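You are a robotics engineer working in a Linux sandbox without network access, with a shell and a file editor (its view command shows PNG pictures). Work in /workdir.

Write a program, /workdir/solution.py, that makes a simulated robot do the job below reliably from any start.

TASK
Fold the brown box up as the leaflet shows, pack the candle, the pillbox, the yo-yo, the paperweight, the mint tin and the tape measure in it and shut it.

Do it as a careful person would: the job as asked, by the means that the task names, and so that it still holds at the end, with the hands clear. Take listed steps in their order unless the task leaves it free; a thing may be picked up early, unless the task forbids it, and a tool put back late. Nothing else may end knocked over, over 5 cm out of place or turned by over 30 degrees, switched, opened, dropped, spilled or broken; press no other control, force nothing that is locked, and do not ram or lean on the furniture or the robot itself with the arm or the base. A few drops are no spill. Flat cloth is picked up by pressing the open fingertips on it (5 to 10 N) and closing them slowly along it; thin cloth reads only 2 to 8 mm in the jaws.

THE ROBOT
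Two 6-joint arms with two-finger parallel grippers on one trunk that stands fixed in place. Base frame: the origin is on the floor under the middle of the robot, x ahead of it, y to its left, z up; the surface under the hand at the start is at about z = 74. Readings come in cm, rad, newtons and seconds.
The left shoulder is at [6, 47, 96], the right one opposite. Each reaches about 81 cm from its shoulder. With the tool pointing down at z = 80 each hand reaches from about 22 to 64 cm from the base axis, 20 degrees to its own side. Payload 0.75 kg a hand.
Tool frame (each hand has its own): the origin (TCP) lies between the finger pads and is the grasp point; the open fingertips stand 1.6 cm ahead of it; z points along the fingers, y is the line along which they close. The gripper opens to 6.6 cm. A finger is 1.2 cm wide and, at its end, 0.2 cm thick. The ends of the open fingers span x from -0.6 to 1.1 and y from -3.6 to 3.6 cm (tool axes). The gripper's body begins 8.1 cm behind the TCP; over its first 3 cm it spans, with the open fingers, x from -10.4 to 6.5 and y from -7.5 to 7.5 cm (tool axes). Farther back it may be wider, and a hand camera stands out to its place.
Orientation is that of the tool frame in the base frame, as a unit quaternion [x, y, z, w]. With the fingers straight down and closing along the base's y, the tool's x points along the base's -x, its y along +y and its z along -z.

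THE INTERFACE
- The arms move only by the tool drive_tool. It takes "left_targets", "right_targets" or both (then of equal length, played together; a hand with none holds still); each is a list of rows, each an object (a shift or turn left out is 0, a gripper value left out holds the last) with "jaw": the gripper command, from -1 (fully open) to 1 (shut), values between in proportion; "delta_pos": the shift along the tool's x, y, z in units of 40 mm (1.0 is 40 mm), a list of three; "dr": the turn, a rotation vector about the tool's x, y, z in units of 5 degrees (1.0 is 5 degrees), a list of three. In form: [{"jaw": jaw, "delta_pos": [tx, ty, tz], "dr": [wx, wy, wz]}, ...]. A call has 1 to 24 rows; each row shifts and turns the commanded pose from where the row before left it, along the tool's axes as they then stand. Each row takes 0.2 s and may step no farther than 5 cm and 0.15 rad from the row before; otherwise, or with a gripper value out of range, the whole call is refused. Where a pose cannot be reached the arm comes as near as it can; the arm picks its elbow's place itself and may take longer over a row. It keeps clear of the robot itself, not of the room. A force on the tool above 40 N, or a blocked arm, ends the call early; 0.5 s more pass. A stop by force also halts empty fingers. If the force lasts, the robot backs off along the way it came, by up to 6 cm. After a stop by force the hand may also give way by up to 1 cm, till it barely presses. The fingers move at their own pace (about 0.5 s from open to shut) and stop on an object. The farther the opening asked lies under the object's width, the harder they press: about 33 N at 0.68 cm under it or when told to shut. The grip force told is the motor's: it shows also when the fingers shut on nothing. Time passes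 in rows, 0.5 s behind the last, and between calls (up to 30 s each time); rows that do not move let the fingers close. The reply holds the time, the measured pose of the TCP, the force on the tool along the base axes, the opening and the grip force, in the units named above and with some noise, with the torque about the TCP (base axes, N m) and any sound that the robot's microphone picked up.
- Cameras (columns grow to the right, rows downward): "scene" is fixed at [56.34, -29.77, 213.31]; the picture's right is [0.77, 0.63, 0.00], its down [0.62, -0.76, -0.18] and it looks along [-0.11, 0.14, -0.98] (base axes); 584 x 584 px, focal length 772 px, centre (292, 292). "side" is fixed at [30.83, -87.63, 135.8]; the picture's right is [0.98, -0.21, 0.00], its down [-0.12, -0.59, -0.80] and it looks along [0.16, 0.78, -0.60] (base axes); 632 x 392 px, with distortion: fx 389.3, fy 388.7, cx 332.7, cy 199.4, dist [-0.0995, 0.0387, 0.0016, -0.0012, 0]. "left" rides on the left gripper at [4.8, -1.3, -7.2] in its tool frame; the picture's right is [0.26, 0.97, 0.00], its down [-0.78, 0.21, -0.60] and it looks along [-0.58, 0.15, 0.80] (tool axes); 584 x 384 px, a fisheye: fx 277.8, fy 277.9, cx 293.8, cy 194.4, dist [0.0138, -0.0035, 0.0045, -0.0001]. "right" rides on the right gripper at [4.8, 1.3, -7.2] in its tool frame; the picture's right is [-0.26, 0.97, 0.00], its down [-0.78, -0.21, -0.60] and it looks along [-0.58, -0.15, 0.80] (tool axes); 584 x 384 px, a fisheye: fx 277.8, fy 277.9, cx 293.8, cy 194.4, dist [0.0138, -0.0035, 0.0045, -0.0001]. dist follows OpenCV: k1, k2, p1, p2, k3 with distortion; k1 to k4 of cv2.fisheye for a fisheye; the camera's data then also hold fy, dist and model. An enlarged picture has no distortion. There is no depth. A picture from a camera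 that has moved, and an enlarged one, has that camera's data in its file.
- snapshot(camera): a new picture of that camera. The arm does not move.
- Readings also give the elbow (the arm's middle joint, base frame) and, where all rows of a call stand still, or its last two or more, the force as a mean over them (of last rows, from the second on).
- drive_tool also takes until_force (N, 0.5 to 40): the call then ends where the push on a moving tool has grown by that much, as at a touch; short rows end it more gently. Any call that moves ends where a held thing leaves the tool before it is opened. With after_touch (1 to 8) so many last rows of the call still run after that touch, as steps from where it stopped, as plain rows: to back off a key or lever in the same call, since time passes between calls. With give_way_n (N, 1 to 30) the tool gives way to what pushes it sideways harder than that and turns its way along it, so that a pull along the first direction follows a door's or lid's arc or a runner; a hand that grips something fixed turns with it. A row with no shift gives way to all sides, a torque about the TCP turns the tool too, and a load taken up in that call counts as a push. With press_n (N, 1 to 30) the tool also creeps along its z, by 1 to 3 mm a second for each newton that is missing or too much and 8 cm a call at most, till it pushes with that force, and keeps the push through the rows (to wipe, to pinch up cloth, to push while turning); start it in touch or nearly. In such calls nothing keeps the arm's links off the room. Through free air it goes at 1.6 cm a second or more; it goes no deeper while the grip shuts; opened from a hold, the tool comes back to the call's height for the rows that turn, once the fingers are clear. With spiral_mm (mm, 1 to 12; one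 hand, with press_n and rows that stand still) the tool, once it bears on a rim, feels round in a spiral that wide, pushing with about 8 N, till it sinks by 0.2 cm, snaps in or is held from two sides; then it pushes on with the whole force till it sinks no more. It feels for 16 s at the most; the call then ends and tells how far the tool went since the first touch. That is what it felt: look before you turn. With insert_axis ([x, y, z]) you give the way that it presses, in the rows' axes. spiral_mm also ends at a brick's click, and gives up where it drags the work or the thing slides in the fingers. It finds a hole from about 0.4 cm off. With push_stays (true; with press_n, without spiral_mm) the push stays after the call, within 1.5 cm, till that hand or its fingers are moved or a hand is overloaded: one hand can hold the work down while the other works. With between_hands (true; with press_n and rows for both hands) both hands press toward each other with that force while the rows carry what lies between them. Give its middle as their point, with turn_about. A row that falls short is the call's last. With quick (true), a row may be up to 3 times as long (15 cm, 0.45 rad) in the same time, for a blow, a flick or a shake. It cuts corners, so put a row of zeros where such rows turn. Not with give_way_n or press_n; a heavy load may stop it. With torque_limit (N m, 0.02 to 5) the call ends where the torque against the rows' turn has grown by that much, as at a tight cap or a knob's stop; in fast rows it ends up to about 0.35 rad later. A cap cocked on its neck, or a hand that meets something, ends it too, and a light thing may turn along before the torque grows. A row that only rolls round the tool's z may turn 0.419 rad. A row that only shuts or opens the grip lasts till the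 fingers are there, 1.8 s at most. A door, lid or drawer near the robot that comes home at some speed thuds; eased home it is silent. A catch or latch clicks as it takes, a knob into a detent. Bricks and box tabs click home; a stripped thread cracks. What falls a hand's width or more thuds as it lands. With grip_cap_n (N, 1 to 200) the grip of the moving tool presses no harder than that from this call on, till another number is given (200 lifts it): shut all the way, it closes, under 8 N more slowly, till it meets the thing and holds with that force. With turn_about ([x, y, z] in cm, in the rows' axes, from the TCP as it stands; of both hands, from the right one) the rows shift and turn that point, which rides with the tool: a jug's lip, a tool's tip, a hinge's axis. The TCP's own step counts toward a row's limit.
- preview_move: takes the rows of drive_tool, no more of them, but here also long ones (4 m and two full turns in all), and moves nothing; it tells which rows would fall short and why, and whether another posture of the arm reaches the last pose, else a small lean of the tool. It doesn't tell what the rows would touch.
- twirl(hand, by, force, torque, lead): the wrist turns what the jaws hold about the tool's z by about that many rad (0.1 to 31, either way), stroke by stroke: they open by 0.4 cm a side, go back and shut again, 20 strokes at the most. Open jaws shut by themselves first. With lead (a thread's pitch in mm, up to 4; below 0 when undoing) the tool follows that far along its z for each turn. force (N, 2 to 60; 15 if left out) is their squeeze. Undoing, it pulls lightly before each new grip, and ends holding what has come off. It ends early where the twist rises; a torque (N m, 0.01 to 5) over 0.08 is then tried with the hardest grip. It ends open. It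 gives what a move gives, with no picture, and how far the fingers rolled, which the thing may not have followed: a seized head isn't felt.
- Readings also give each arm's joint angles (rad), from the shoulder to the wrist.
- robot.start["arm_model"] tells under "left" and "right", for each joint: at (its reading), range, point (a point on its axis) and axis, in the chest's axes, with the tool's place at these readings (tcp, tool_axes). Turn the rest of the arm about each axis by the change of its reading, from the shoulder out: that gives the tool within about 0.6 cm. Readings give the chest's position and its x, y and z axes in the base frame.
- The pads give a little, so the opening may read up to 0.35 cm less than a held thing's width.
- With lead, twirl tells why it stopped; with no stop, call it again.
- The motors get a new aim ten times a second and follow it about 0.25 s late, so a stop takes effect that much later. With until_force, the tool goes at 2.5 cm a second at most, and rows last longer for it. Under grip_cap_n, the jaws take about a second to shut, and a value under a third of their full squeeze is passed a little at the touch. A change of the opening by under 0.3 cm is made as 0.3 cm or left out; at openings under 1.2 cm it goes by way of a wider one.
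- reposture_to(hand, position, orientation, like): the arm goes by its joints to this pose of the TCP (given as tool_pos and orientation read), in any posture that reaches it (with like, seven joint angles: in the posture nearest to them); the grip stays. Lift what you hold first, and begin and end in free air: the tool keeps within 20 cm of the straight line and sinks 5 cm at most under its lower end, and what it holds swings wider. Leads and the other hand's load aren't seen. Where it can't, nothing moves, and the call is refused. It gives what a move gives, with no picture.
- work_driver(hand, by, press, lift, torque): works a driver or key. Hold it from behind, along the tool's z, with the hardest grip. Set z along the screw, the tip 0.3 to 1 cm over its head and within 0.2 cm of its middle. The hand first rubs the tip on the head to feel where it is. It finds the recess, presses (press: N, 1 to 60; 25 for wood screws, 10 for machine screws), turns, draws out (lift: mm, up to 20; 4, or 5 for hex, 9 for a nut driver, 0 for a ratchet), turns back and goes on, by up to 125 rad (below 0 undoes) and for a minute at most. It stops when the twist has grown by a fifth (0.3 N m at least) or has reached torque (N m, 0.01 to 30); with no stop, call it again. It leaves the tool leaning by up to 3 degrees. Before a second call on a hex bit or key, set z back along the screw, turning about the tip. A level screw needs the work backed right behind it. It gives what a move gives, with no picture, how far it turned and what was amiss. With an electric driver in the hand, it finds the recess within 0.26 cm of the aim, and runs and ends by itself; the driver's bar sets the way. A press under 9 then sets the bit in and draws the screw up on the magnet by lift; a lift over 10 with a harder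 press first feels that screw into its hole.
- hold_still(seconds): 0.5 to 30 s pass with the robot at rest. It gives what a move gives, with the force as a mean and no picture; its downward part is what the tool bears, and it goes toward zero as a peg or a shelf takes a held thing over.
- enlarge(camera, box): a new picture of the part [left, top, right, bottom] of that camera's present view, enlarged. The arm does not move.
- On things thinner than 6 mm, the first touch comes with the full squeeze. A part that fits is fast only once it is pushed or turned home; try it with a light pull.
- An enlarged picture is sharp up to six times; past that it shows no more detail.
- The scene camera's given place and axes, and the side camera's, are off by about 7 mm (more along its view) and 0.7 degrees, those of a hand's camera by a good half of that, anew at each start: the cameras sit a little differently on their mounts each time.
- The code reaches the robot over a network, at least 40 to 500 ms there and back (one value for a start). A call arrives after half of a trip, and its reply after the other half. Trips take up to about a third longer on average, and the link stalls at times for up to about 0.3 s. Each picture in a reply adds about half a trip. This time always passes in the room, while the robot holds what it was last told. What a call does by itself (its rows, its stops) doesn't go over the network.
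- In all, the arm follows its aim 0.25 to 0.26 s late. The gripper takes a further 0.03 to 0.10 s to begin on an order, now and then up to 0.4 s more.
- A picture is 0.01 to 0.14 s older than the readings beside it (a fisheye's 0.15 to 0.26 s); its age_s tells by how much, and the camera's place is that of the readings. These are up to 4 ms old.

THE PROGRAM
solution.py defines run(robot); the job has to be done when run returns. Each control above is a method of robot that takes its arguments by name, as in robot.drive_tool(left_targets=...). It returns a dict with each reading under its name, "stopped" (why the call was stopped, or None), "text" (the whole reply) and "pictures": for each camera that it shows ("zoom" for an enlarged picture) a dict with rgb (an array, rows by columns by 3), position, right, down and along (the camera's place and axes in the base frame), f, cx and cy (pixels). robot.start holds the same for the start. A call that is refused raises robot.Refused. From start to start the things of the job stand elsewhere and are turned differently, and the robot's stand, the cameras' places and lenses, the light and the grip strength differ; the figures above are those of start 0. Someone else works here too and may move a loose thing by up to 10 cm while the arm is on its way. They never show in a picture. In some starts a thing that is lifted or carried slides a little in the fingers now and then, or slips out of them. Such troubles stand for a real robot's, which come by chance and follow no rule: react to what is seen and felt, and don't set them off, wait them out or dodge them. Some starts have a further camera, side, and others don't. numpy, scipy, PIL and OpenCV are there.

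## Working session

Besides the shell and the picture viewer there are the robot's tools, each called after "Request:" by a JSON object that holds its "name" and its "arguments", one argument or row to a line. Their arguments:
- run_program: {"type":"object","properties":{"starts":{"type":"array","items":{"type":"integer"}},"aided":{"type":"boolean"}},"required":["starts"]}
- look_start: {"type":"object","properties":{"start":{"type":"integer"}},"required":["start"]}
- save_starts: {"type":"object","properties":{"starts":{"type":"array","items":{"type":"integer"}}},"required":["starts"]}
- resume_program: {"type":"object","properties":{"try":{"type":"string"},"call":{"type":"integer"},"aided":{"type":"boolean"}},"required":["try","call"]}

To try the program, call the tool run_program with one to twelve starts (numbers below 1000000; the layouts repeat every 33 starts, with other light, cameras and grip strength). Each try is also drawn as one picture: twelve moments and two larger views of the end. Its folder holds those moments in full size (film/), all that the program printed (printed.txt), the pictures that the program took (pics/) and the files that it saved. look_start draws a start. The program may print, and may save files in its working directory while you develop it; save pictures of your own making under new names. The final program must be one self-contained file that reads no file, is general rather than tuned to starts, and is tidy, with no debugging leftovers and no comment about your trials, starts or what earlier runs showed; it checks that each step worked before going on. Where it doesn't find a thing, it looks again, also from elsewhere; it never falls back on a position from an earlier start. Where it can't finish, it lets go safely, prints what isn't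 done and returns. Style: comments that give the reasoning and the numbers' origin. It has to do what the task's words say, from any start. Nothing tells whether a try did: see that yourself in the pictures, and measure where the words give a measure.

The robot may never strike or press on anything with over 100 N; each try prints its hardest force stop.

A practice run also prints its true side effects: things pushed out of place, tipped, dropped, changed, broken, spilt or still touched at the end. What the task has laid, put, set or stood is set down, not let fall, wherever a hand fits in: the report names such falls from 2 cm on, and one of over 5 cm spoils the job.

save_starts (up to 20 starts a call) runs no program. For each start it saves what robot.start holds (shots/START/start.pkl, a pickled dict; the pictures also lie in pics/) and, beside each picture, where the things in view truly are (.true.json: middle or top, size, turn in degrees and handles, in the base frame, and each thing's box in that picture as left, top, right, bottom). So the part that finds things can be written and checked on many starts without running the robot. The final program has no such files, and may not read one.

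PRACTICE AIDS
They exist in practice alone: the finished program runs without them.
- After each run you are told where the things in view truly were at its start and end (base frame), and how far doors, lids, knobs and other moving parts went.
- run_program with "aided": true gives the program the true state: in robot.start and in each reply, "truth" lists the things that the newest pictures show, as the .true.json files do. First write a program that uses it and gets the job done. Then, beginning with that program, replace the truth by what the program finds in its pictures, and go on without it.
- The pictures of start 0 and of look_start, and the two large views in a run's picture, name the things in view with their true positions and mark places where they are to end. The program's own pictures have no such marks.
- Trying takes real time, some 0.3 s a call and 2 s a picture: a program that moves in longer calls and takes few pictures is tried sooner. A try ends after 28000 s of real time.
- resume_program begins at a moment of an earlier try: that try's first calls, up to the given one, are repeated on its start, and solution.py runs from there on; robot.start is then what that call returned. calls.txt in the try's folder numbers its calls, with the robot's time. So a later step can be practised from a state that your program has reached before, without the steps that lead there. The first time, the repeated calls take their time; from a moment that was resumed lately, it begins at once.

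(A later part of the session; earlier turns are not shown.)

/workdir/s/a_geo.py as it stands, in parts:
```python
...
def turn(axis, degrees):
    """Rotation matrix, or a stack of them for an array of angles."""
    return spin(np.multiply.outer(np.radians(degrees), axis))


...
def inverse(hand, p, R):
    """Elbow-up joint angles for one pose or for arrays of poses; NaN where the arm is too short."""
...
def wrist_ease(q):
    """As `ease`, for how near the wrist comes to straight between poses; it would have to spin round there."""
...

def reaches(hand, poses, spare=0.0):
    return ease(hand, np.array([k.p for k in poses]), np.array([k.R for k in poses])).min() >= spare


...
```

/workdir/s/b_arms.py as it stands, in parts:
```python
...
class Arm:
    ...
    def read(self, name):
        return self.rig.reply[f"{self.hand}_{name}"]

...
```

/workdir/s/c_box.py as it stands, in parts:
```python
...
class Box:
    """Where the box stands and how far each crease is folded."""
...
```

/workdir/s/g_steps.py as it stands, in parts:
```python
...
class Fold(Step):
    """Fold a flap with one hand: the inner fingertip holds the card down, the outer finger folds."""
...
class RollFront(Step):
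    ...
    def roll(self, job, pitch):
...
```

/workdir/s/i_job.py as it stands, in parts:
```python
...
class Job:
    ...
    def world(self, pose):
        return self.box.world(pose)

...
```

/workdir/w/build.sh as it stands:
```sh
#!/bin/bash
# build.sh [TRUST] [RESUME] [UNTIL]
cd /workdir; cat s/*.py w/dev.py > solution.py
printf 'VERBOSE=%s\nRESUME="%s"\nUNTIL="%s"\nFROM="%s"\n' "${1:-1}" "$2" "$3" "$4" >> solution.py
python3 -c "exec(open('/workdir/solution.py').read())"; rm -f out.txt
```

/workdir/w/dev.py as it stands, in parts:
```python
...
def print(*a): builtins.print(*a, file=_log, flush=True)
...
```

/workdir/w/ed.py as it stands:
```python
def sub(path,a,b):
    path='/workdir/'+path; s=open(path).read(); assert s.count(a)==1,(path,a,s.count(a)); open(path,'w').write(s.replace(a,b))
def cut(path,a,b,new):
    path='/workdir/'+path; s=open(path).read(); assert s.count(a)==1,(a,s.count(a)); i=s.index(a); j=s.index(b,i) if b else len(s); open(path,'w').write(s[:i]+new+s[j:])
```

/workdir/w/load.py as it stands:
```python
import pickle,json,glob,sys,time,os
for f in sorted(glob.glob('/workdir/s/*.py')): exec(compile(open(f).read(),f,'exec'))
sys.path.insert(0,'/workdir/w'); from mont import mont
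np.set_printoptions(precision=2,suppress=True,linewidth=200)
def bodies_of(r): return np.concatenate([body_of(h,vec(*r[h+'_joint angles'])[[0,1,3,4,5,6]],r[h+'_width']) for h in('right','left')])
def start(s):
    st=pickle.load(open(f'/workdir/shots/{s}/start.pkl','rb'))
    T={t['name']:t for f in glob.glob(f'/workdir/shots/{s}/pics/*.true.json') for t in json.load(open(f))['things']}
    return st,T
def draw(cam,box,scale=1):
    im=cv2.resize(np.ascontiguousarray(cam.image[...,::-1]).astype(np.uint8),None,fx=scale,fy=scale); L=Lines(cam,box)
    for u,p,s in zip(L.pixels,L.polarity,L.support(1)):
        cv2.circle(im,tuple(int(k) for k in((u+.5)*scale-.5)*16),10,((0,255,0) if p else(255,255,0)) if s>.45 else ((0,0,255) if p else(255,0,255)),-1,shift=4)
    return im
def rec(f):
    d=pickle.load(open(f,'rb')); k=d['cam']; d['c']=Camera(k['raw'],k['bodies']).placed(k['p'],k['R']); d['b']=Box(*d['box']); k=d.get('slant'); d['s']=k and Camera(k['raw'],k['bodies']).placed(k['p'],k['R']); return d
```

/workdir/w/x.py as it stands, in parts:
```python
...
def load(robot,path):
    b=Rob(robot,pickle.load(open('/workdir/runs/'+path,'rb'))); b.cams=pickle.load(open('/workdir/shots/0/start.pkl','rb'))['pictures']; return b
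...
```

```bash
cd /workdir && cat > w/t80.py <<'EOF'
exec(open('/workdir/w/load.py').read())
f=Fold("far wing",90,82,172); b=Box((35,-12,74),32)
for need,w in ((f.lifting,(-1,10,45)),(f.pinching,(-1,10)),(f.pinching,(-1,18))):
    P=[b.world(k) for k in need.ways[w]]
    print(w); print(np.array([inverse('right',k.p,k.R) for k in P]).round(2))
EOF
python3 w/t80.py; grep -n "wrist_ease" s/*.py
```

```text
(-1, 10, 45)
[[ 0.35  1.08  0.81  0.15  1.39 -1.81]
 [ 0.3   0.73  1.54  0.49  0.59 -2.23]
 [ 0.26  0.66  1.87  1.85  0.4   2.61]]
(-1, 10)
[[ 0.34  0.98  0.99  0.18  1.21 -1.85]
 [ 0.3   0.71  1.58  0.54  0.55 -2.29]
 [ 0.25  0.66  1.93  2.04  0.45  2.41]
 [ 0.33  0.9   1.17  0.19  1.12 -1.88]
 [ 0.21  0.64  2.06  2.19  0.53  2.2 ]]
(-1, 18)
[[ 0.29  1.03  0.93  0.32  1.29 -1.94]
 [ 0.24  0.75  1.52  0.7   0.7  -2.46]
 [ 0.18  0.69  1.86  1.75  0.59  2.63]
 [ 0.28  0.93  1.12  0.32  1.2  -1.99]
 [ 0.14  0.68  1.99  1.88  0.64  2.43]]
s/a_geo.py:204:def wrist_ease(q):
s/f_room.py:191:        return np.fmin(self.room.ease(hand, p, R).min(1), wrist_ease(inverse(hand, p, R)))
```

```bash
cd /workdir && python3 - <<'EOF'
exec(open('w/ed.py').read())
cut('s/a_geo.py','def wrist_ease(q):','def reaches(','''def wrist_ease(q):
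    """As `ease`, for the ways between poses: the wrist would have to spin round where it comes straight, and
    it cannot roll past a half turn."""
    bend = q[..., 4] * np.exp(1j * q[..., 3])
    way = np.roll(bend, -1, -1) - bend
    way[..., -1] = 0
    share = np.clip(-(bend * way.conj()).real / (abs(way) ** 2 + 1e-9), 0, 1)
    rolls_past = (abs(np.diff(q[..., 5])) > np.pi).any(-1)
    return np.where(rolls_past, -3, (abs(bend + share * way).min(-1) - 0.27) * 12)


''')
EOF
(for n in 0 1 2 $(seq 4 32); do echo $n; done | xargs -P 3 -n 1 python3 w/mock.py 2>&1 | sort -n > w/mock_after.txt); diff <(grep -E "^[0-9]" w/mock_before.txt | sed 's/cpu[0-9]*//; s/ t[0-9]* n[0-9]*//') <(sed 's/cpu[0-9]*//; s/ t[0-9]* n[0-9]*//' w/mock_after.txt) | cut -c1-330; python3 w/t70.py 3 17 | tail -3
```

```text
12c12
< 12  cal>(37,-21,17) Foldtns>(43,-27,-32) RaiseFtfw>(34,-18,12) RollFriis>(35,-12,32) BackEatbe>(35,-15,16) Shutstl>(34,-13,-4) maxpitch 40 | BAD Foldtfw:-1.1/6.0 | GAP RollFriis:-0.2
---
> 12  cal>(37,-21,17) Foldtns>(43,-27,-32) RaiseFtfw>(34,-18,12) RollFriis>(35,-12,32) BackEatbe>(35,-15,16) Shutstl>(34,-13,-4) maxpitch 40 | BAD  | GAP RollFriis:-0.2
17.0 t1242 n520 cal6 cal>(33,-18,-53) cal8 Foldtns>(41,-24,-52) Foldtwt>(35,-20,-12) RollFriis>(35,-11,32) BackEatbe>(37,-12,16) mR25 cL25(52,0) cR25 pL25(52,0) pR20 yL25(52,0) yR25 pL25(52,0) pR20 tR25 Shutstl>(37,-11,-8) | BAD  | GAP RollFriis:-0.2 RaiseBtbw:-0.9
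```

```bash
cd /workdir && cp -r s w/s_bak24b && w/build.sh 1 "" "" ""
```

```text
(no output)
```

Request:
{"name": "run_program", "arguments": {
  "starts": [225,226,227,228,229,230,231,232,233,234,243,267]
}}

```text
start 225: the program ran to its end; ended at 1980 s after 1154 calls; force stops 0; side effects: none; picture: runs/132_start225/film.png
truly, at the start (base frame, cm): brown box middle [44.0, -3.3, 74.1], turned 167.0 degrees; candle middle [36.2, 35.7, 76.2], turned -98.0 degrees; brown box inside top [44.0, -3.4, 74.3], turned 167.0 degrees; pillbox middle [35.0, 26.8, 75.8], turned -98.0 degrees; yo-yo middle [45.1, 34.5, 76.2], turned -98.0 degrees; paperweight middle [43.9, 25.6, 75.9], turned -98.0 degrees; mint tin middle [54.1, 33.2, 75.7], turned -98.0 degrees; tape measure middle [52.6, 24.4, 75.7], turned -98.0 degrees; brown box right side middle [32.0, -0.5, 74.1], turned to 0.0 degrees (shut 90.0, open 0.0); blue kit board middle [44.5, 30.0, 74.4], turned -98.0 degrees; brown box right back ear middle [29.5, -11.0, 74.1], turned to 0.0 degrees (shut 90.0, open 0.0); brown box right front ear middle [34.5, 10.4, 74.1], turned to -0.0 degrees (shut 90.0, open 0.0); brown box back wall middle [41.6, -13.9, 74.1], turned to -0.0 degrees (shut 90.0, open 0.0); brown box front wall middle [46.5, 7.4, 74.1], turned to -0.0 degrees (shut 90.0, open 0.0); brown box wall top middle [47.1, 9.9, 74.1], turned to -0.0 degrees (shut 90.0, open 0.0); brown box right lid wing middle [28.0, -21.7, 74.1], turned to 0.0 degrees (shut 90.0, open 0.0)
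truly, at the end (base frame, cm): brown box middle [39.2, -10.9, 74.1], turned -171.0 degrees; candle middle [33.9, -14.5, 75.6], turned -147.0 degrees; brown box inside top [39.3, -11.1, 74.3], turned -171.0 degrees; pillbox middle [32.5, -8.3, 75.2], turned -106.0 degrees; yo-yo middle [39.9, -14.8, 75.6], turned -133.0 degrees; paperweight middle [38.2, -8.2, 75.3], turned -109.0 degrees; mint tin middle [45.2, -13.0, 75.1], turned -80.0 degrees; tape measure middle [44.2, -6.9, 75.2], turned -105.0 degrees; brown box right back ear middle [33.1, -20.4, 76.4], turned to 89.4 degrees (shut 90.0, open 0.0); brown box back wall middle [40.6, -19.6, 76.4], turned to 87.4 degrees (shut 90.0, open 0.0); brown box lid middle [39.3, -11.6, 78.3], turned to 94.9 degrees (shut 90.0, open 0.0); brown box right lid wing middle [29.8, -13.0, 76.6], turned to 93.1 degrees (shut 90.0, open 0.0); brown box left back ear middle [48.1, -18.0, 76.4], turned to 89.4 degrees (shut 90.0, open 0.0); blue kit board middle [44.5, 30.0, 74.4], turned -98.0 degrees; brown box right side middle [29.2, -12.6, 76.4], turned to 90.0 degrees (shut 90.0, open 0.0); brown box left lid wing middle [48.9, -9.9, 76.6], turned to 90.2 degrees (shut 90.0, open 0.0)
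truly, parts that move: brown box right side turns from 90 (shut) to 0 (open) degrees: 0 at the start, 0 to 143.5 on the way, 90 at the end; brown box right back ear turns from 90 (shut) to 0 (open) degrees: 0 at the start, -14.6 to 172 on the way, 89.4 at the end; brown box right front ear turns from 90 (shut) to 0 (open) degrees: -0 at the start, -14.4 to 128.7 on the way, 89.6 at the end; brown box back wall turns from 90 (shut) to 0 (open) degrees: -0 at the start, -1.8 to 90.7 on the way, 87.4 at the end; brown box front wall turns from 90 (shut) to 0 (open) degrees: -0 at the start, -0.2 to 90.7 on the way, 89.4 at the end; brown box wall top turns from 90 (shut) to 0 (open) degrees: -0 at the start, -0 to 98 on the way, 94.9 at the end; brown box right lid wing turns from 90 (shut) to 0 (open) degrees: 0 at the start, 0 to 165.9 on the way, 93.1 at the end; brown box lid turns from 90 (shut) to 0 (open) degrees: 0 at the start, -1.5 to 94.9 on the way, 94.9 at the end

start 226: the program ran to its end; ended at 1652 s after 979 calls; force stops 0; side effects: none; picture: runs/132_start226/film.png
truly, at the start (base frame, cm): brown box middle [43.4, -14.2, 74.1], turned -169.0 degrees; candle middle [34.4, 22.3, 76.2], turned -86.0 degrees; brown box inside top [43.4, -14.3, 74.3], turned -169.0 degrees; pillbox middle [35.0, 13.3, 75.8], turned -86.0 degrees; yo-yo middle [43.3, 22.9, 76.2], turned -86.0 degrees; paperweight middle [44.0, 14.0, 75.9], turned -86.0 degrees; mint tin middle [52.3, 23.6, 75.7], turned -86.0 degrees; tape measure middle [52.7, 14.6, 75.7], turned -86.0 degrees; blue kit board middle [43.7, 18.4, 74.4], turned -86.0 degrees; brown box right front ear middle [29.1, -5.5, 74.1], turned to -0.0 degrees (shut 90.0, open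 0.0); brown box right side middle [31.2, -16.5, 74.1], turned to 0.0 degrees (shut 90.0, open 0.0); brown box front wall middle [41.3, -3.4, 74.1], turned to -0.0 degrees (shut 90.0, open 0.0); brown box wall top middle [40.8, -0.9, 74.1], turned to -0.0 degrees (shut 90.0, open 0.0); brown box inner wall middle [40.4, 1.6, 74.1], turned to 0.0 degrees (shut 90.0, open 0.0); brown box right back ear middle [33.3, -27.2, 74.1], turned to 0.0 degrees (shut 90.0, open 0.0); brown box back wall middle [45.4, -24.9, 74.1], turned to -0.0 degrees (shut 90.0, open 0.0)
truly, at the end (base frame, cm): brown box middle [37.1, -11.0, 74.1], turned -174.0 degrees; candle middle [31.1, -14.9, 75.6], turned -80.0 degrees; brown box inside top [37.1, -11.2, 74.3], turned -174.0 degrees; pillbox middle [30.4, -9.1, 75.2], turned -126.0 degrees; yo-yo middle [37.1, -15.1, 75.6], turned -80.0 degrees; paperweight middle [36.5, -8.2, 75.3], turned -114.0 degrees; mint tin middle [43.0, -14.0, 75.1], turned -85.0 degrees; tape measure middle [42.4, -7.9, 75.2], turned -80.0 degrees; brown box right back ear middle [30.4, -20.1, 76.4], turned to 89.4 degrees (shut 90.0, open 0.0); brown box back wall middle [38.0, -19.7, 76.4], turned to 87.3 degrees (shut 90.0, open 0.0); brown box left back ear middle [45.5, -18.5, 76.4], turned to 89.4 degrees (shut 90.0, open 0.0); brown box lid middle [37.1, -11.7, 78.5], turned to 93.9 degrees (shut 90.0, open 0.0); blue kit board middle [43.7, 18.4, 74.4], turned -86.0 degrees; brown box right lid wing middle [27.5, -12.4, 76.7], turned to 91.1 degrees (shut 90.0, open 0.0); brown box right side middle [27.0, -12.0, 76.4], turned to 90.2 degrees (shut 90.0, open 0.0); brown box left lid wing middle [46.8, -10.5, 76.7], turned to 90.3 degrees (shut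 90.0, open 0.0)
truly, parts that move: brown box right front ear turns from 90 (shut) to 0 (open) degrees: -0 at the start, -25.7 to 131.6 on the way, 89.6 at the end; brown box right side turns from 90 (shut) to 0 (open) degrees: 0 at the start, 0 to 145.3 on the way, 90.2 at the end; brown box front wall turns from 90 (shut) to 0 (open) degrees: -0 at the start, -0.5 to 90.9 on the way, 89.4 at the end; brown box wall top turns from 90 (shut) to 0 (open) degrees: -0 at the start, -0.2 to 98.4 on the way, 84.4 at the end; brown box inner wall turns from 90 (shut) to 0 (open) degrees: 0 at the start, -1.2 to 109 on the way, 94.6 at the end; brown box right back ear turns from 90 (shut) to 0 (open) degrees: 0 at the start, -25.6 to 172 on the way, 89.4 at the end; brown box back wall turns from 90 (shut) to 0 (open) degrees: -0 at the start, -1.9 to 90.7 on the way, 87.3 at the end; brown box right lid wing turns from 90 (shut) to 0 (open) degrees: 0 at the start, 0 to 164 on the way, 91.1 at the end

start 227: the program ran to its end; ended at 1794 s after 1018 calls; force stops 1, the hardest at 40 N; side effects: none; picture: runs/132_start227/film.png
truly, at the start (base frame, cm): brown box middle [47.7, -18.3, 74.1], turned 169.0 degrees; candle middle [33.9, 17.0, 76.2], turned -87.0 degrees; brown box inside top [47.7, -18.4, 74.3], turned 169.0 degrees; pillbox middle [34.4, 8.1, 75.8], turned -87.0 degrees; yo-yo middle [42.9, 17.5, 76.2], turned -87.0 degrees; paperweight middle [43.4, 8.5, 75.9], turned -87.0 degrees; mint tin middle [51.9, 18.0, 75.7], turned -87.0 degrees; tape measure middle [52.1, 9.0, 75.7], turned -87.0 degrees; brown box right front ear middle [37.6, -5.0, 74.1], turned to -0.0 degrees (shut 90.0, open 0.0); blue kit board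 middle [43.1, 13.0, 74.4], turned -87.0 degrees; brown box right side middle [35.5, -16.0, 74.1], turned to 0.0 degrees (shut 90.0, open 0.0); brown box front wall middle [49.7, -7.5, 74.1], turned to -0.0 degrees (shut 90.0, open 0.0); brown box wall top middle [50.2, -5.0, 74.1], turned to -0.0 degrees (shut 90.0, open 0.0); brown box inner wall middle [50.7, -2.5, 74.1], turned to 0.0 degrees (shut 90.0, open 0.0); brown box right back ear middle [33.6, -26.7, 74.1], turned to 0.0 degrees (shut 90.0, open 0.0); brown box back wall middle [45.7, -29.0, 74.1], turned to -0.0 degrees (shut 90.0, open 0.0)
truly, at the end (base frame, cm): brown box middle [35.1, -12.5, 74.1], turned -178.0 degrees; candle middle [28.7, -15.8, 75.6], turned -38.0 degrees; brown box inside top [35.1, -12.7, 74.3], turned -178.0 degrees; pillbox middle [28.7, -9.8, 75.2], turned -145.0 degrees; yo-yo middle [34.6, -16.7, 75.6], turned -158.0 degrees; paperweight middle [34.1, -9.7, 75.3], turned -179.0 degrees; mint tin middle [40.7, -15.6, 75.1], turned -88.0 degrees; tape measure middle [39.8, -9.9, 75.2], turned -56.0 degrees; brown box back wall middle [35.4, -21.3, 76.4], turned to 87.4 degrees (shut 90.0, open 0.0); brown box right back ear middle [27.8, -21.1, 76.4], turned to 89.4 degrees (shut 90.0, open 0.0); brown box left back ear middle [43.0, -20.6, 76.4], turned to 89.4 degrees (shut 90.0, open 0.0); brown box lid middle [35.1, -13.2, 78.4], turned to 94.7 degrees (shut 90.0, open 0.0); brown box right lid wing middle [25.5, -13.3, 76.6], turned to 92.4 degrees (shut 90.0, open 0.0); blue kit board middle [43.1, 13.1, 74.4], turned -87.0 degrees; brown box right side middle [25.0, -12.9, 76.4], turned to 90.3 degrees (shut 90.0, open 0.0); brown box left lid wing middle [44.8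, -12.7, 76.6], turned to 91.2 degrees (shut 90.0, open 0.0)
truly, parts that move: brown box right front ear turns from 90 (shut) to 0 (open) degrees: -0 at the start, -23.6 to 137.2 on the way, 89.6 at the end; brown box right side turns from 90 (shut) to 0 (open) degrees: 0 at the start, 0 to 145.5 on the way, 90.3 at the end; brown box front wall turns from 90 (shut) to 0 (open) degrees: -0 at the start, -0.1 to 90.7 on the way, 89.4 at the end; brown box wall top turns from 90 (shut) to 0 (open) degrees: -0 at the start, -0.1 to 98.4 on the way, 93.8 at the end; brown box inner wall turns from 90 (shut) to 0 (open) degrees: 0 at the start, -0.4 to 109.4 on the way, 85.2 at the end; brown box right back ear turns from 90 (shut) to 0 (open) degrees: 0 at the start, -23.6 to 172 on the way, 89.4 at the end; brown box back wall turns from 90 (shut) to 0 (open) degrees: -0 at the start, -0.9 to 90.7 on the way, 87.4 at the end; brown box right lid wing turns from 90 (shut) to 0 (open) degrees: 0 at the start, 0 to 164.3 on the way, 92.4 at the end

start 228: the program ran to its end; ended at 2114 s after 1223 calls; force stops 1, the hardest at 40 N; side effects: none; picture: runs/132_start228/film.png
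truly, at the start (base frame, cm): brown box middle [35.0, -14.8, 74.1], turned 147.0 degrees; candle middle [51.2, 12.1, 76.2], turned 90.0 degrees; brown box inside top [34.9, -15.0, 74.3], turned 147.0 degrees; pillbox middle [51.2, 21.1, 75.8], turned 90.0 degrees; yo-yo middle [42.2, 12.1, 76.2], turned 90.0 degrees; paperweight middle [42.2, 21.1, 75.9], turned 90.0 degrees; mint tin middle [33.2, 12.1, 75.7], turned 90.0 degrees; tape measure middle [33.4, 21.1, 75.7], turned 90.0 degrees; brown box right side middle [24.7, -8.0, 74.1], turned to 0.0 degrees (shut 90.0, open 0.0); brown box front wall middle [41.0, -5.7, 74.1], turned to -0.0 degrees (shut 90.0, open 0.0); brown box wall top middle [42.5, -3.5, 74.1], turned to -0.0 degrees (shut 90.0, open 0.0); brown box back wall middle [29.0, -23.9, 74.1], turned to -0.0 degrees (shut 90.0, open 0.0); brown box right front ear middle [30.8, 1.3, 74.1], turned to 0.0 degrees (shut 90.0, open 0.0); brown box inner wall middle [43.9, -1.4, 74.1], turned to -0.0 degrees (shut 90.0, open 0.0); brown box right back ear middle [18.7, -17.1, 74.1], turned to 0.0 degrees (shut 90.0, open 0.0); brown box left side middle [45.4, -21.6, 74.1], turned to 0.0 degrees (shut 90.0, open 0.0)
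truly, at the end (base frame, cm): brown box middle [36.7, -10.8, 74.1], turned -174.0 degrees; candle middle [30.6, -14.6, 75.6], turned 94.0 degrees; brown box inside top [36.8, -11.0, 74.3], turned -174.0 degrees; pillbox middle [30.0, -8.1, 75.2], turned 95.0 degrees; yo-yo middle [36.7, -15.0, 75.6], turned 95.0 degrees; paperweight middle [35.6, -7.9, 75.3], turned 65.0 degrees; mint tin middle [42.9, -13.6, 75.1], turned 95.0 degrees; tape measure middle [43.0, -7.1, 75.2], turned 91.0 degrees; brown box right back ear middle [30.0, -19.9, 76.4], turned to 89.4 degrees (shut 90.0, open 0.0); brown box back wall middle [37.6, -19.5, 76.4], turned to 87.3 degrees (shut 90.0, open 0.0); brown box left back ear middle [45.2, -18.3, 76.4], turned to 89.5 degrees (shut 90.0, open 0.0); brown box lid middle [36.8, -11.5, 78.6], turned to 93.4 degrees (shut 90.0, open 0.0); blue kit board middle [42.4, 17.3, 74.4], turned 90.0 degrees; brown box right lid wing middle [27.3, -12.2, 76.8], turned to 94.9 degrees (shut 90.0, open 0.0); brown box right side middle [26.6, -11.8, 76.4], turned to 89.6 degrees (shut 90.0, open 0.0); brown box left lid wing middle [46.5, -10.2, 76.8], turned to 87.8 degrees (shut 90.0, open 0.0)
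truly, parts that move: brown box right side turns from 90 (shut) to 0 (open) degrees: 0 at the start, 0 to 144.4 on the way, 89.6 at the end; brown box front wall turns from 90 (shut) to 0 (open) degrees: -0 at the start, -0.1 to 90.7 on the way, 89.4 at the end; brown box wall top turns from 90 (shut) to 0 (open) degrees: -0 at the start, -0.1 to 98.5 on the way, 92.7 at the end; brown box back wall turns from 90 (shut) to 0 (open) degrees: -0 at the start, -1.2 to 90.8 on the way, 87.3 at the end; brown box right front ear turns from 90 (shut) to 0 (open) degrees: 0 at the start, -17.4 to 130.1 on the way, 89.6 at the end; brown box inner wall turns from 90 (shut) to 0 (open) degrees: -0 at the start, -1 to 109.1 on the way, 86.3 at the end; brown box right back ear turns from 90 (shut) to 0 (open) degrees: 0 at the start, -17.6 to 172 on the way, 89.4 at the end; brown box left side turns from 90 (shut) to 0 (open) degrees: 0 at the start, 0 to 141.8 on the way, 89.6 at the end

start 229: the program ran to its end; ended at 2360 s after 1199 calls; force stops 0; side effects: none; picture: runs/132_start229/film.png
truly, at the start (base frame, cm): brown box middle [47.0, -8.6, 74.1], turned -160.0 degrees; candle middle [39.7, 28.4, 76.2], turned -91.0 degrees; brown box inside top [47.1, -8.7, 74.3], turned -160.0 degrees; pillbox middle [39.5, 19.4, 75.8], turned -91.0 degrees; yo-yo middle [48.7, 28.2, 76.2], turned -91.0 degrees; paperweight middle [48.5, 19.2, 75.9], turned -91.0 degrees; mint tin middle [57.7, 28.1, 75.7], turned -91.0 degrees; tape measure middle [57.2, 19.1, 75.7], turned -91.0 degrees; brown box right front ear middle [31.6, -2.2, 74.1], turned to -0.0 degrees (shut 90.0, open 0.0); brown box right side middle [35.3, -12.7, 74.1],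 turned to 0.0 degrees (shut 90.0, open 0.0); brown box front wall middle [43.4, 1.7, 74.1], turned to -0.0 degrees (shut 90.0, open 0.0); brown box wall top middle [42.5, 4.2, 74.1], turned to -0.0 degrees (shut 90.0, open 0.0); brown box inner wall middle [41.6, 6.6, 74.1], turned to 0.0 degrees (shut 90.0, open 0.0); blue kit board middle [48.6, 23.7, 74.4], turned -91.0 degrees; brown box right back ear middle [39.0, -22.9, 74.1], turned to 0.0 degrees (shut 90.0, open 0.0); brown box back wall middle [50.7, -18.9, 74.1], turned to -0.0 degrees (shut 90.0, open 0.0)
truly, at the end (base frame, cm): brown box middle [40.7, -8.6, 74.1], turned -175.0 degrees; candle middle [34.7, -12.3, 75.6], turned -59.0 degrees; brown box inside top [40.7, -8.8, 74.3], turned -175.0 degrees; pillbox middle [34.1, -5.8, 75.2], turned -88.0 degrees; yo-yo middle [40.9, -12.4, 75.6], turned -41.0 degrees; paperweight middle [39.6, -5.8, 75.3], turned -175.0 degrees; mint tin middle [46.3, -11.6, 75.1], turned -86.0 degrees; tape measure middle [45.4, -5.7, 75.2], turned -86.0 degrees; brown box right back ear middle [33.8, -17.6, 76.4], turned to 89.4 degrees (shut 90.0, open 0.0); brown box back wall middle [41.5, -17.3, 76.4], turned to 87.1 degrees (shut 90.0, open 0.0); brown box left back ear middle [49.0, -16.2, 76.4], turned to 89.4 degrees (shut 90.0, open 0.0); brown box lid middle [40.8, -9.3, 78.8], turned to 91.6 degrees (shut 90.0, open 0.0); brown box right lid wing middle [31.1, -9.8, 77.1], turned to 92.5 degrees (shut 90.0, open 0.0); brown box right side middle [30.6, -9.5, 76.4], turned to 89.5 degrees (shut 90.0, open 0.0); blue kit board middle [48.6, 23.7, 74.4], turned -91.0 degrees; brown box right front ear middle [32.7, -0.9, 76.4], turned to 89.6 degrees (shut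 90.0, open 0.0)
truly, parts that move: brown box right front ear turns from 90 (shut) to 0 (open) degrees: -0 at the start, -33.9 to 126.4 on the way, 89.6 at the end; brown box right side turns from 90 (shut) to 0 (open) degrees: 0 at the start, 0 to 147.5 on the way, 89.5 at the end; brown box front wall turns from 90 (shut) to 0 (open) degrees: -0 at the start, -0.4 to 93.3 on the way, 89.3 at the end; brown box wall top turns from 90 (shut) to 0 (open) degrees: -0 at the start, -0 to 98.4 on the way, 88.5 at the end; brown box inner wall turns from 90 (shut) to 0 (open) degrees: 0 at the start, -0.8 to 109.5 on the way, 90.6 at the end; brown box right back ear turns from 90 (shut) to 0 (open) degrees: 0 at the start, -33.8 to 172 on the way, 89.4 at the end; brown box back wall turns from 90 (shut) to 0 (open) degrees: -0 at the start, -0.5 to 91 on the way, 87.1 at the end; brown box right lid wing turns from 90 (shut) to 0 (open) degrees: 0 at the start, 0 to 165.3 on the way, 92.5 at the end

start 230: the program ran to its end; ended at 1899 s after 1107 calls; force stops 3, the hardest at 40 N; side effects: none; picture: runs/132_start230/film.png
truly, at the start (base frame, cm): brown box middle [40.2, -3.3, 74.1], turned 168.0 degrees; candle middle [30.2, 22.5, 76.2], turned -8.0 degrees; brown box inside top [40.2, -3.5, 74.3], turned 168.0 degrees; pillbox middle [39.1, 21.3, 75.8], turned -8.0 degrees; yo-yo middle [31.4, 31.4, 76.2], turned -8.0 degrees; paperweight middle [40.3, 30.2, 75.9], turned -8.0 degrees; mint tin middle [32.7, 40.4, 75.7], turned -8.0 degrees; tape measure middle [41.6, 38.9, 75.7], turned -8.0 degrees; brown box right side middle [28.1, -0.8, 74.1], turned to 0.0 degrees (shut 90.0, open 0.0); brown box front wall middle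 [42.5, 7.4, 74.1], turned to -0.0 degrees (shut 90.0, open 0.0); brown box right front ear middle [30.4, 10.2, 74.1], turned to -0.0 degrees (shut 90.0, open 0.0); brown box wall top middle [43.0, 9.9, 74.1], turned to -0.0 degrees (shut 90.0, open 0.0); blue kit board middle [35.9, 30.8, 74.4], turned -8.0 degrees; brown box inner wall middle [43.5, 12.4, 74.1], turned to 0.0 degrees (shut 90.0, open 0.0); brown box back wall middle [38.0, -14.0, 74.1], turned to -0.0 degrees (shut 90.0, open 0.0); brown box right back ear middle [25.9, -11.4, 74.1], turned to 0.0 degrees (shut 90.0, open 0.0)
truly, at the end (base frame, cm): brown box middle [36.7, -11.5, 74.1], turned -175.0 degrees; candle middle [30.8, -15.1, 75.6], turned -4.0 degrees; brown box inside top [36.7, -11.7, 74.3], turned -175.0 degrees; pillbox middle [29.5, -8.9, 75.2], turned -4.0 degrees; yo-yo middle [36.7, -15.5, 75.6], turned -33.0 degrees; paperweight middle [35.8, -8.6, 75.3], turned 6.0 degrees; mint tin middle [42.9, -14.5, 75.1], turned -85.0 degrees; tape measure middle [42.4, -8.3, 75.2], turned -55.0 degrees; brown box right back ear middle [29.8, -20.5, 76.4], turned to 89.4 degrees (shut 90.0, open 0.0); brown box back wall middle [37.4, -20.3, 76.4], turned to 87.2 degrees (shut 90.0, open 0.0); blue kit board middle [35.9, 30.8, 74.4], turned -8.0 degrees; brown box left back ear middle [45.0, -19.2, 76.4], turned to 89.4 degrees (shut 90.0, open 0.0); brown box lid middle [36.7, -12.2, 78.7], turned to 92.1 degrees (shut 90.0, open 0.0); brown box right lid wing middle [27.2, -12.7, 77.0], turned to 95.3 degrees (shut 90.0, open 0.0); brown box right side middle [26.5, -12.4, 76.4], turned to 90.0 degrees (shut 90.0, open 0.0); brown box left lid wing middle [46.3, -11.1, 77.0],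 turned to 92.6 degrees (shut 90.0, open 0.0)
truly, parts that move: brown box right side turns from 90 (shut) to 0 (open) degrees: 0 at the start, 0 to 151.1 on the way, 90 at the end; brown box front wall turns from 90 (shut) to 0 (open) degrees: -0 at the start, -0.1 to 90.7 on the way, 89.4 at the end; brown box right front ear turns from 90 (shut) to 0 (open) degrees: -0 at the start, -44.5 to 123.4 on the way, 89.6 at the end; brown box wall top turns from 90 (shut) to 0 (open) degrees: -0 at the start, -0 to 98.1 on the way, 94.5 at the end; brown box inner wall turns from 90 (shut) to 0 (open) degrees: 0 at the start, -1.2 to 109 on the way, 84.6 at the end; brown box back wall turns from 90 (shut) to 0 (open) degrees: -0 at the start, -1.3 to 91.1 on the way, 87.2 at the end; brown box right back ear turns from 90 (shut) to 0 (open) degrees: 0 at the start, -44.5 to 172 on the way, 89.4 at the end; brown box left lid wing turns from 90 (shut) to 0 (open) degrees: 0 at the start, 0 to 169 on the way, 92.6 at the end

start 231: the program ran to its end; ended at 2137 s after 1108 calls; force stops 0; side effects: none; picture: runs/132_start231/film.png
truly, at the start (base frame, cm): brown box middle [41.4, -15.2, 74.1], turned -172.0 degrees; candle middle [34.2, 22.2, 76.2], turned -90.0 degrees; brown box inside top [41.5, -15.3, 74.3], turned -172.0 degrees; pillbox middle [34.2, 13.2, 75.8], turned -90.0 degrees; yo-yo middle [43.2, 22.1, 76.2], turned -90.0 degrees; paperweight middle [43.2, 13.1, 75.9], turned -90.0 degrees; mint tin middle [52.2, 22.1, 75.7], turned -90.0 degrees; tape measure middle [51.9, 13.1, 75.7], turned -90.0 degrees; brown box right front ear middle [27.7, -5.7, 74.1], turned to -0.0 degrees (shut 90.0, open 0.0); brown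 box front wall middle [40.0, -4.3, 74.1], turned to -0.0 degrees (shut 90.0, open 0.0); brown box right side middle [29.1, -16.8, 74.1], turned to 0.0 degrees (shut 90.0, open 0.0); brown box wall top middle [39.7, -1.8, 74.1], turned to -0.0 degrees (shut 90.0, open 0.0); blue kit board middle [43.2, 17.6, 74.4], turned -90.0 degrees; brown box inner wall middle [39.3, 0.8, 74.1], turned to 0.0 degrees (shut 90.0, open 0.0); brown box right back ear middle [30.6, -27.6, 74.1], turned to 0.0 degrees (shut 90.0, open 0.0); brown box back wall middle [42.9, -26.0, 74.1], turned to -0.0 degrees (shut 90.0, open 0.0)
truly, at the end (base frame, cm): brown box middle [37.1, -10.0, 74.1], turned -170.0 degrees; candle middle [31.6, -14.0, 75.6], turned -95.0 degrees; brown box inside top [37.1, -10.2, 74.3], turned -170.0 degrees; pillbox middle [30.3, -8.1, 75.2], turned 170.0 degrees; yo-yo middle [37.4, -14.1, 75.6], turned -105.0 degrees; paperweight middle [35.9, -7.3, 75.3], turned -110.0 degrees; mint tin middle [43.4, -12.3, 75.1], turned -80.0 degrees; tape measure middle [42.2, -6.2, 75.2], turned -94.0 degrees; brown box right back ear middle [31.0, -19.5, 76.4], turned to 89.4 degrees (shut 90.0, open 0.0); brown box back wall middle [38.6, -18.7, 76.4], turned to 87.4 degrees (shut 90.0, open 0.0); brown box right lid wing middle [27.9, -12.0, 76.7], turned to 97.7 degrees (shut 90.0, open 0.0); brown box right side middle [27.1, -11.7, 76.4], turned to 90.6 degrees (shut 90.0, open 0.0); brown box lid middle [37.2, -10.7, 78.4], turned to 94.4 degrees (shut 90.0, open 0.0); blue kit board middle [43.2, 17.6, 74.4], turned -90.0 degrees; brown box left back ear middle [46.0, -17.0, 76.4], turned to 89.4 degrees (shut 90.0, open 0.0); brown box right front ear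 middle [28.6, -3.0, 76.4], turned to 89.6 degrees (shut 90.0, open 0.0)
truly, parts that move: brown box right front ear turns from 90 (shut) to 0 (open) degrees: -0 at the start, -19.2 to 130.2 on the way, 89.6 at the end; brown box front wall turns from 90 (shut) to 0 (open) degrees: -0 at the start, -0.2 to 90.7 on the way, 89.4 at the end; brown box right side turns from 90 (shut) to 0 (open) degrees: 0 at the start, 0 to 142.7 on the way, 90.6 at the end; brown box wall top turns from 90 (shut) to 0 (open) degrees: -0 at the start, -0 to 98.4 on the way, 94.8 at the end; brown box inner wall turns from 90 (shut) to 0 (open) degrees: 0 at the start, -1 to 108.9 on the way, 84.2 at the end; brown box right back ear turns from 90 (shut) to 0 (open) degrees: 0 at the start, -19.1 to 172 on the way, 89.4 at the end; brown box back wall turns from 90 (shut) to 0 (open) degrees: -0 at the start, -0.8 to 90.7 on the way, 87.4 at the end; brown box right lid wing turns from 90 (shut) to 0 (open) degrees: 0 at the start, 0 to 171.4 on the way, 97.7 at the end

start 232: the program ran to its end; ended at 1871 s after 1076 calls; force stops 1, the hardest at 40 N; side effects: none; picture: runs/132_start232/film.png
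truly, at the start (base frame, cm): brown box middle [44.0, -12.8, 74.1], turned 177.0 degrees; candle middle [52.3, 16.7, 76.2], turned 95.0 degrees; brown box inside top [43.9, -13.0, 74.3], turned 177.0 degrees; pillbox middle [51.5, 25.7, 75.8], turned 95.0 degrees; yo-yo middle [43.3, 15.9, 76.2], turned 95.0 degrees; paperweight middle [42.5, 24.9, 75.9], turned 95.0 degrees; mint tin middle [34.3, 15.1, 75.7], turned 95.0 degrees; tape measure middle [33.8, 24.1, 75.7], turned 95.0 degrees; brown box right side middle [31.6, -12.1, 74.1], turned to 0.0 degrees (shut 90.0, open 0.0); brown box right front ear middle [32.2, -0.9, 74.1], turned to -0.0 degrees (shut 90.0, open 0.0); blue kit board middle [42.9, 20.4, 74.4], turned 95.0 degrees; brown box right back ear middle [31.0, -22.9, 74.1], turned to 0.0 degrees (shut 90.0, open 0.0); brown box front wall middle [44.6, -1.9, 74.1], turned to -0.0 degrees (shut 90.0, open 0.0); brown box wall top middle [44.7, 0.7, 74.1], turned to -0.0 degrees (shut 90.0, open 0.0); brown box inner wall middle [44.9, 3.2, 74.1], turned to 0.0 degrees (shut 90.0, open 0.0); brown box back wall middle [43.3, -23.7, 74.1], turned to -0.0 degrees (shut 90.0, open 0.0)
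truly, at the end (base frame, cm): brown box middle [38.3, -11.3, 74.1], turned -173.0 degrees; candle middle [32.3, -15.3, 75.6], turned -166.0 degrees; brown box inside top [38.3, -11.4, 74.3], turned -173.0 degrees; pillbox middle [31.4, -8.9, 75.2], turned 147.0 degrees; yo-yo middle [38.0, -15.0, 75.6], turned 161.0 degrees; paperweight middle [37.1, -8.3, 75.3], turned 66.0 degrees; mint tin middle [44.4, -13.8, 75.1], turned 96.0 degrees; tape measure middle [44.3, -7.7, 75.2], turned 104.0 degrees; brown box right back ear middle [31.7, -20.5, 76.4], turned to 89.4 degrees (shut 90.0, open 0.0); brown box back wall middle [39.3, -20.0, 76.4], turned to 87.1 degrees (shut 90.0, open 0.0); blue kit board middle [42.9, 20.4, 74.4], turned 95.0 degrees; brown box lid middle [38.4, -12.0, 78.9], turned to 91.3 degrees (shut 90.0, open 0.0); brown box left back ear middle [46.8, -18.7, 76.4], turned to 89.3 degrees (shut 90.0, open 0.0); brown box right lid wing middle [28.9, -12.8, 77.2], turned to 96.2 degrees (shut 90.0, open 0.0); brown box right side middle [28.2, -12.5, 76.4], turned to 90.3 degrees (shut 90.0, open 0.0); brown box left lid wing middle [47.8, -10.5, 77.2], turned to 95.3 degrees (shut 90.0, open 0.0)
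truly, parts that move: brown box right side turns from 90 (shut) to 0 (open) degrees: 0 at the start, 0 to 146.4 on the way, 90.3 at the end; brown box right front ear turns from 90 (shut) to 0 (open) degrees: -0 at the start, -24.8 to 129.7 on the way, 89.6 at the end; brown box right back ear turns from 90 (shut) to 0 (open) degrees: 0 at the start, -24.8 to 172 on the way, 89.4 at the end; brown box front wall turns from 90 (shut) to 0 (open) degrees: -0 at the start, -0.4 to 90.7 on the way, 89.4 at the end; brown box wall top turns from 90 (shut) to 0 (open) degrees: -0 at the start, -0.1 to 98.5 on the way, 80.7 at the end; brown box inner wall turns from 90 (shut) to 0 (open) degrees: 0 at the start, -0.8 to 109.8 on the way, 98.3 at the end; brown box back wall turns from 90 (shut) to 0 (open) degrees: -0 at the start, -1.2 to 90.7 on the way, 87.1 at the end; brown box lid flap turns from 90 (shut) to 0 (open) degrees: 0 at the start, 0 to 136 on the way, 87.9 at the end

start 233: the program ran to its end; ended at 2304 s after 1260 calls; force stops 4, the hardest at 46 N; side effects: none; picture: runs/132_start233/film.png
truly, at the start (base frame, cm): brown box middle [44.5, -8.4, 74.1], turned 170.0 degrees; candle middle [66.8, 22.5, 76.2], turned 96.0 degrees; brown box inside top [44.4, -8.6, 74.3], turned 170.0 degrees; pillbox middle [65.9, 31.4, 75.8], turned 96.0 degrees; yo-yo middle [57.9, 21.5, 76.2], turned 96.0 degrees; paperweight middle [56.9, 30.5, 75.9], turned 96.0 degrees; mint tin middle [48.9, 20.6, 75.7], turned 96.0 degrees; tape measure middle [48.2, 29.5, 75.7], turned 96.0 degrees; blue kit board middle [57.4, 26.0, 74.4], turned 96.0 degrees; brown box right side middle [32.2, -6.3, 74.1], turned to 0.0 degrees (shut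 90.0, open 0.0); brown box right front ear middle [34.1, 4.7, 74.1], turned to -0.0 degrees (shut 90.0, open 0.0); brown box right back ear middle [30.5, -17.1, 74.1], turned to 0.0 degrees (shut 90.0, open 0.0); towel basket middle [63.5, 54.0, 77.5], turned -90.0 degrees; dishtowel middle [66.2, 52.7, 76.5], its own corners [[66.6, 65.6, 74.5], [59.3, 51.8, 74.7], [72.2, 41.1, 74.5], [72.6, 54.0, 76.1]], 22% lying open; brown box front wall middle [46.3, 2.4, 74.1], turned to -0.0 degrees (shut 90.0, open 0.0); brown box back wall middle [42.7, -19.2, 74.1], turned to -0.0 degrees (shut 90.0, open 0.0)
truly, at the end (base frame, cm): brown box middle [37.3, -10.1, 74.1], turned -171.0 degrees; candle middle [31.4, -13.7, 75.6], turned 91.0 degrees; brown box inside top [37.3, -10.3, 74.3], turned -171.0 degrees; pillbox middle [30.1, -7.8, 75.2], turned 90.0 degrees; yo-yo middle [37.1, -14.3, 75.6], turned 90.0 degrees; paperweight middle [36.1, -7.4, 75.3], turned 70.0 degrees; mint tin middle [43.6, -12.4, 75.1], turned 100.0 degrees; tape measure middle [42.3, -6.3, 75.2], turned 90.0 degrees; brown box right back ear middle [31.0, -19.5, 76.4], turned to 89.8 degrees (shut 90.0, open 0.0); brown box back wall middle [38.6, -18.7, 76.4], turned to 87.6 degrees (shut 90.0, open 0.0); brown box left back ear middle [46.1, -17.2, 76.4], turned to 89.4 degrees (shut 90.0, open 0.0); brown box lid middle [37.4, -10.8, 78.4], turned to 94.2 degrees (shut 90.0, open 0.0); brown box right lid wing middle [27.9, -12.0, 76.7], turned to 94.9 degrees (shut 90.0, open 0.0); brown box right side middle [27.2, -11.6, 76.4], turned to 89.5 degrees (shut 90.0, open 0.0); brown box left lid wing middle [46.8, -9.1, 76.7], turned to 95.6 degrees (shut 90.0, open 0.0); brown box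 wall top middle [36.0, -1.8, 78.7], turned to 81.4 degrees (shut 90.0, open 0.0)
truly, parts that move: brown box right side turns from 90 (shut) to 0 (open) degrees: 0 at the start, 0 to 144.8 on the way, 89.5 at the end; brown box right front ear turns from 90 (shut) to 0 (open) degrees: -0 at the start, -22.7 to 128.4 on the way, 89.6 at the end; brown box right back ear turns from 90 (shut) to 0 (open) degrees: 0 at the start, -22.7 to 172 on the way, 89.8 at the end; brown box front wall turns from 90 (shut) to 0 (open) degrees: -0 at the start, -0.1 to 90.7 on the way, 89.4 at the end; brown box back wall turns from 90 (shut) to 0 (open) degrees: -0 at the start, -0.7 to 90.7 on the way, 87.6 at the end; brown box lid flap turns from 90 (shut) to 0 (open) degrees: 0 at the start, 0 to 128.4 on the way, 85.5 at the end; brown box lid turns from 90 (shut) to 0 (open) degrees: 0 at the start, -1.5 to 94.2 on the way, 94.2 at the end; brown box left lid wing turns from 90 (shut) to 0 (open) degrees: 0 at the start, 0 to 172 on the way, 95.6 at the end

start 234: the program ran to its end; ended at 2402 s after 1336 calls; force stops 1, the hardest at 40 N; side effects: none; picture: runs/132_start234/film.png
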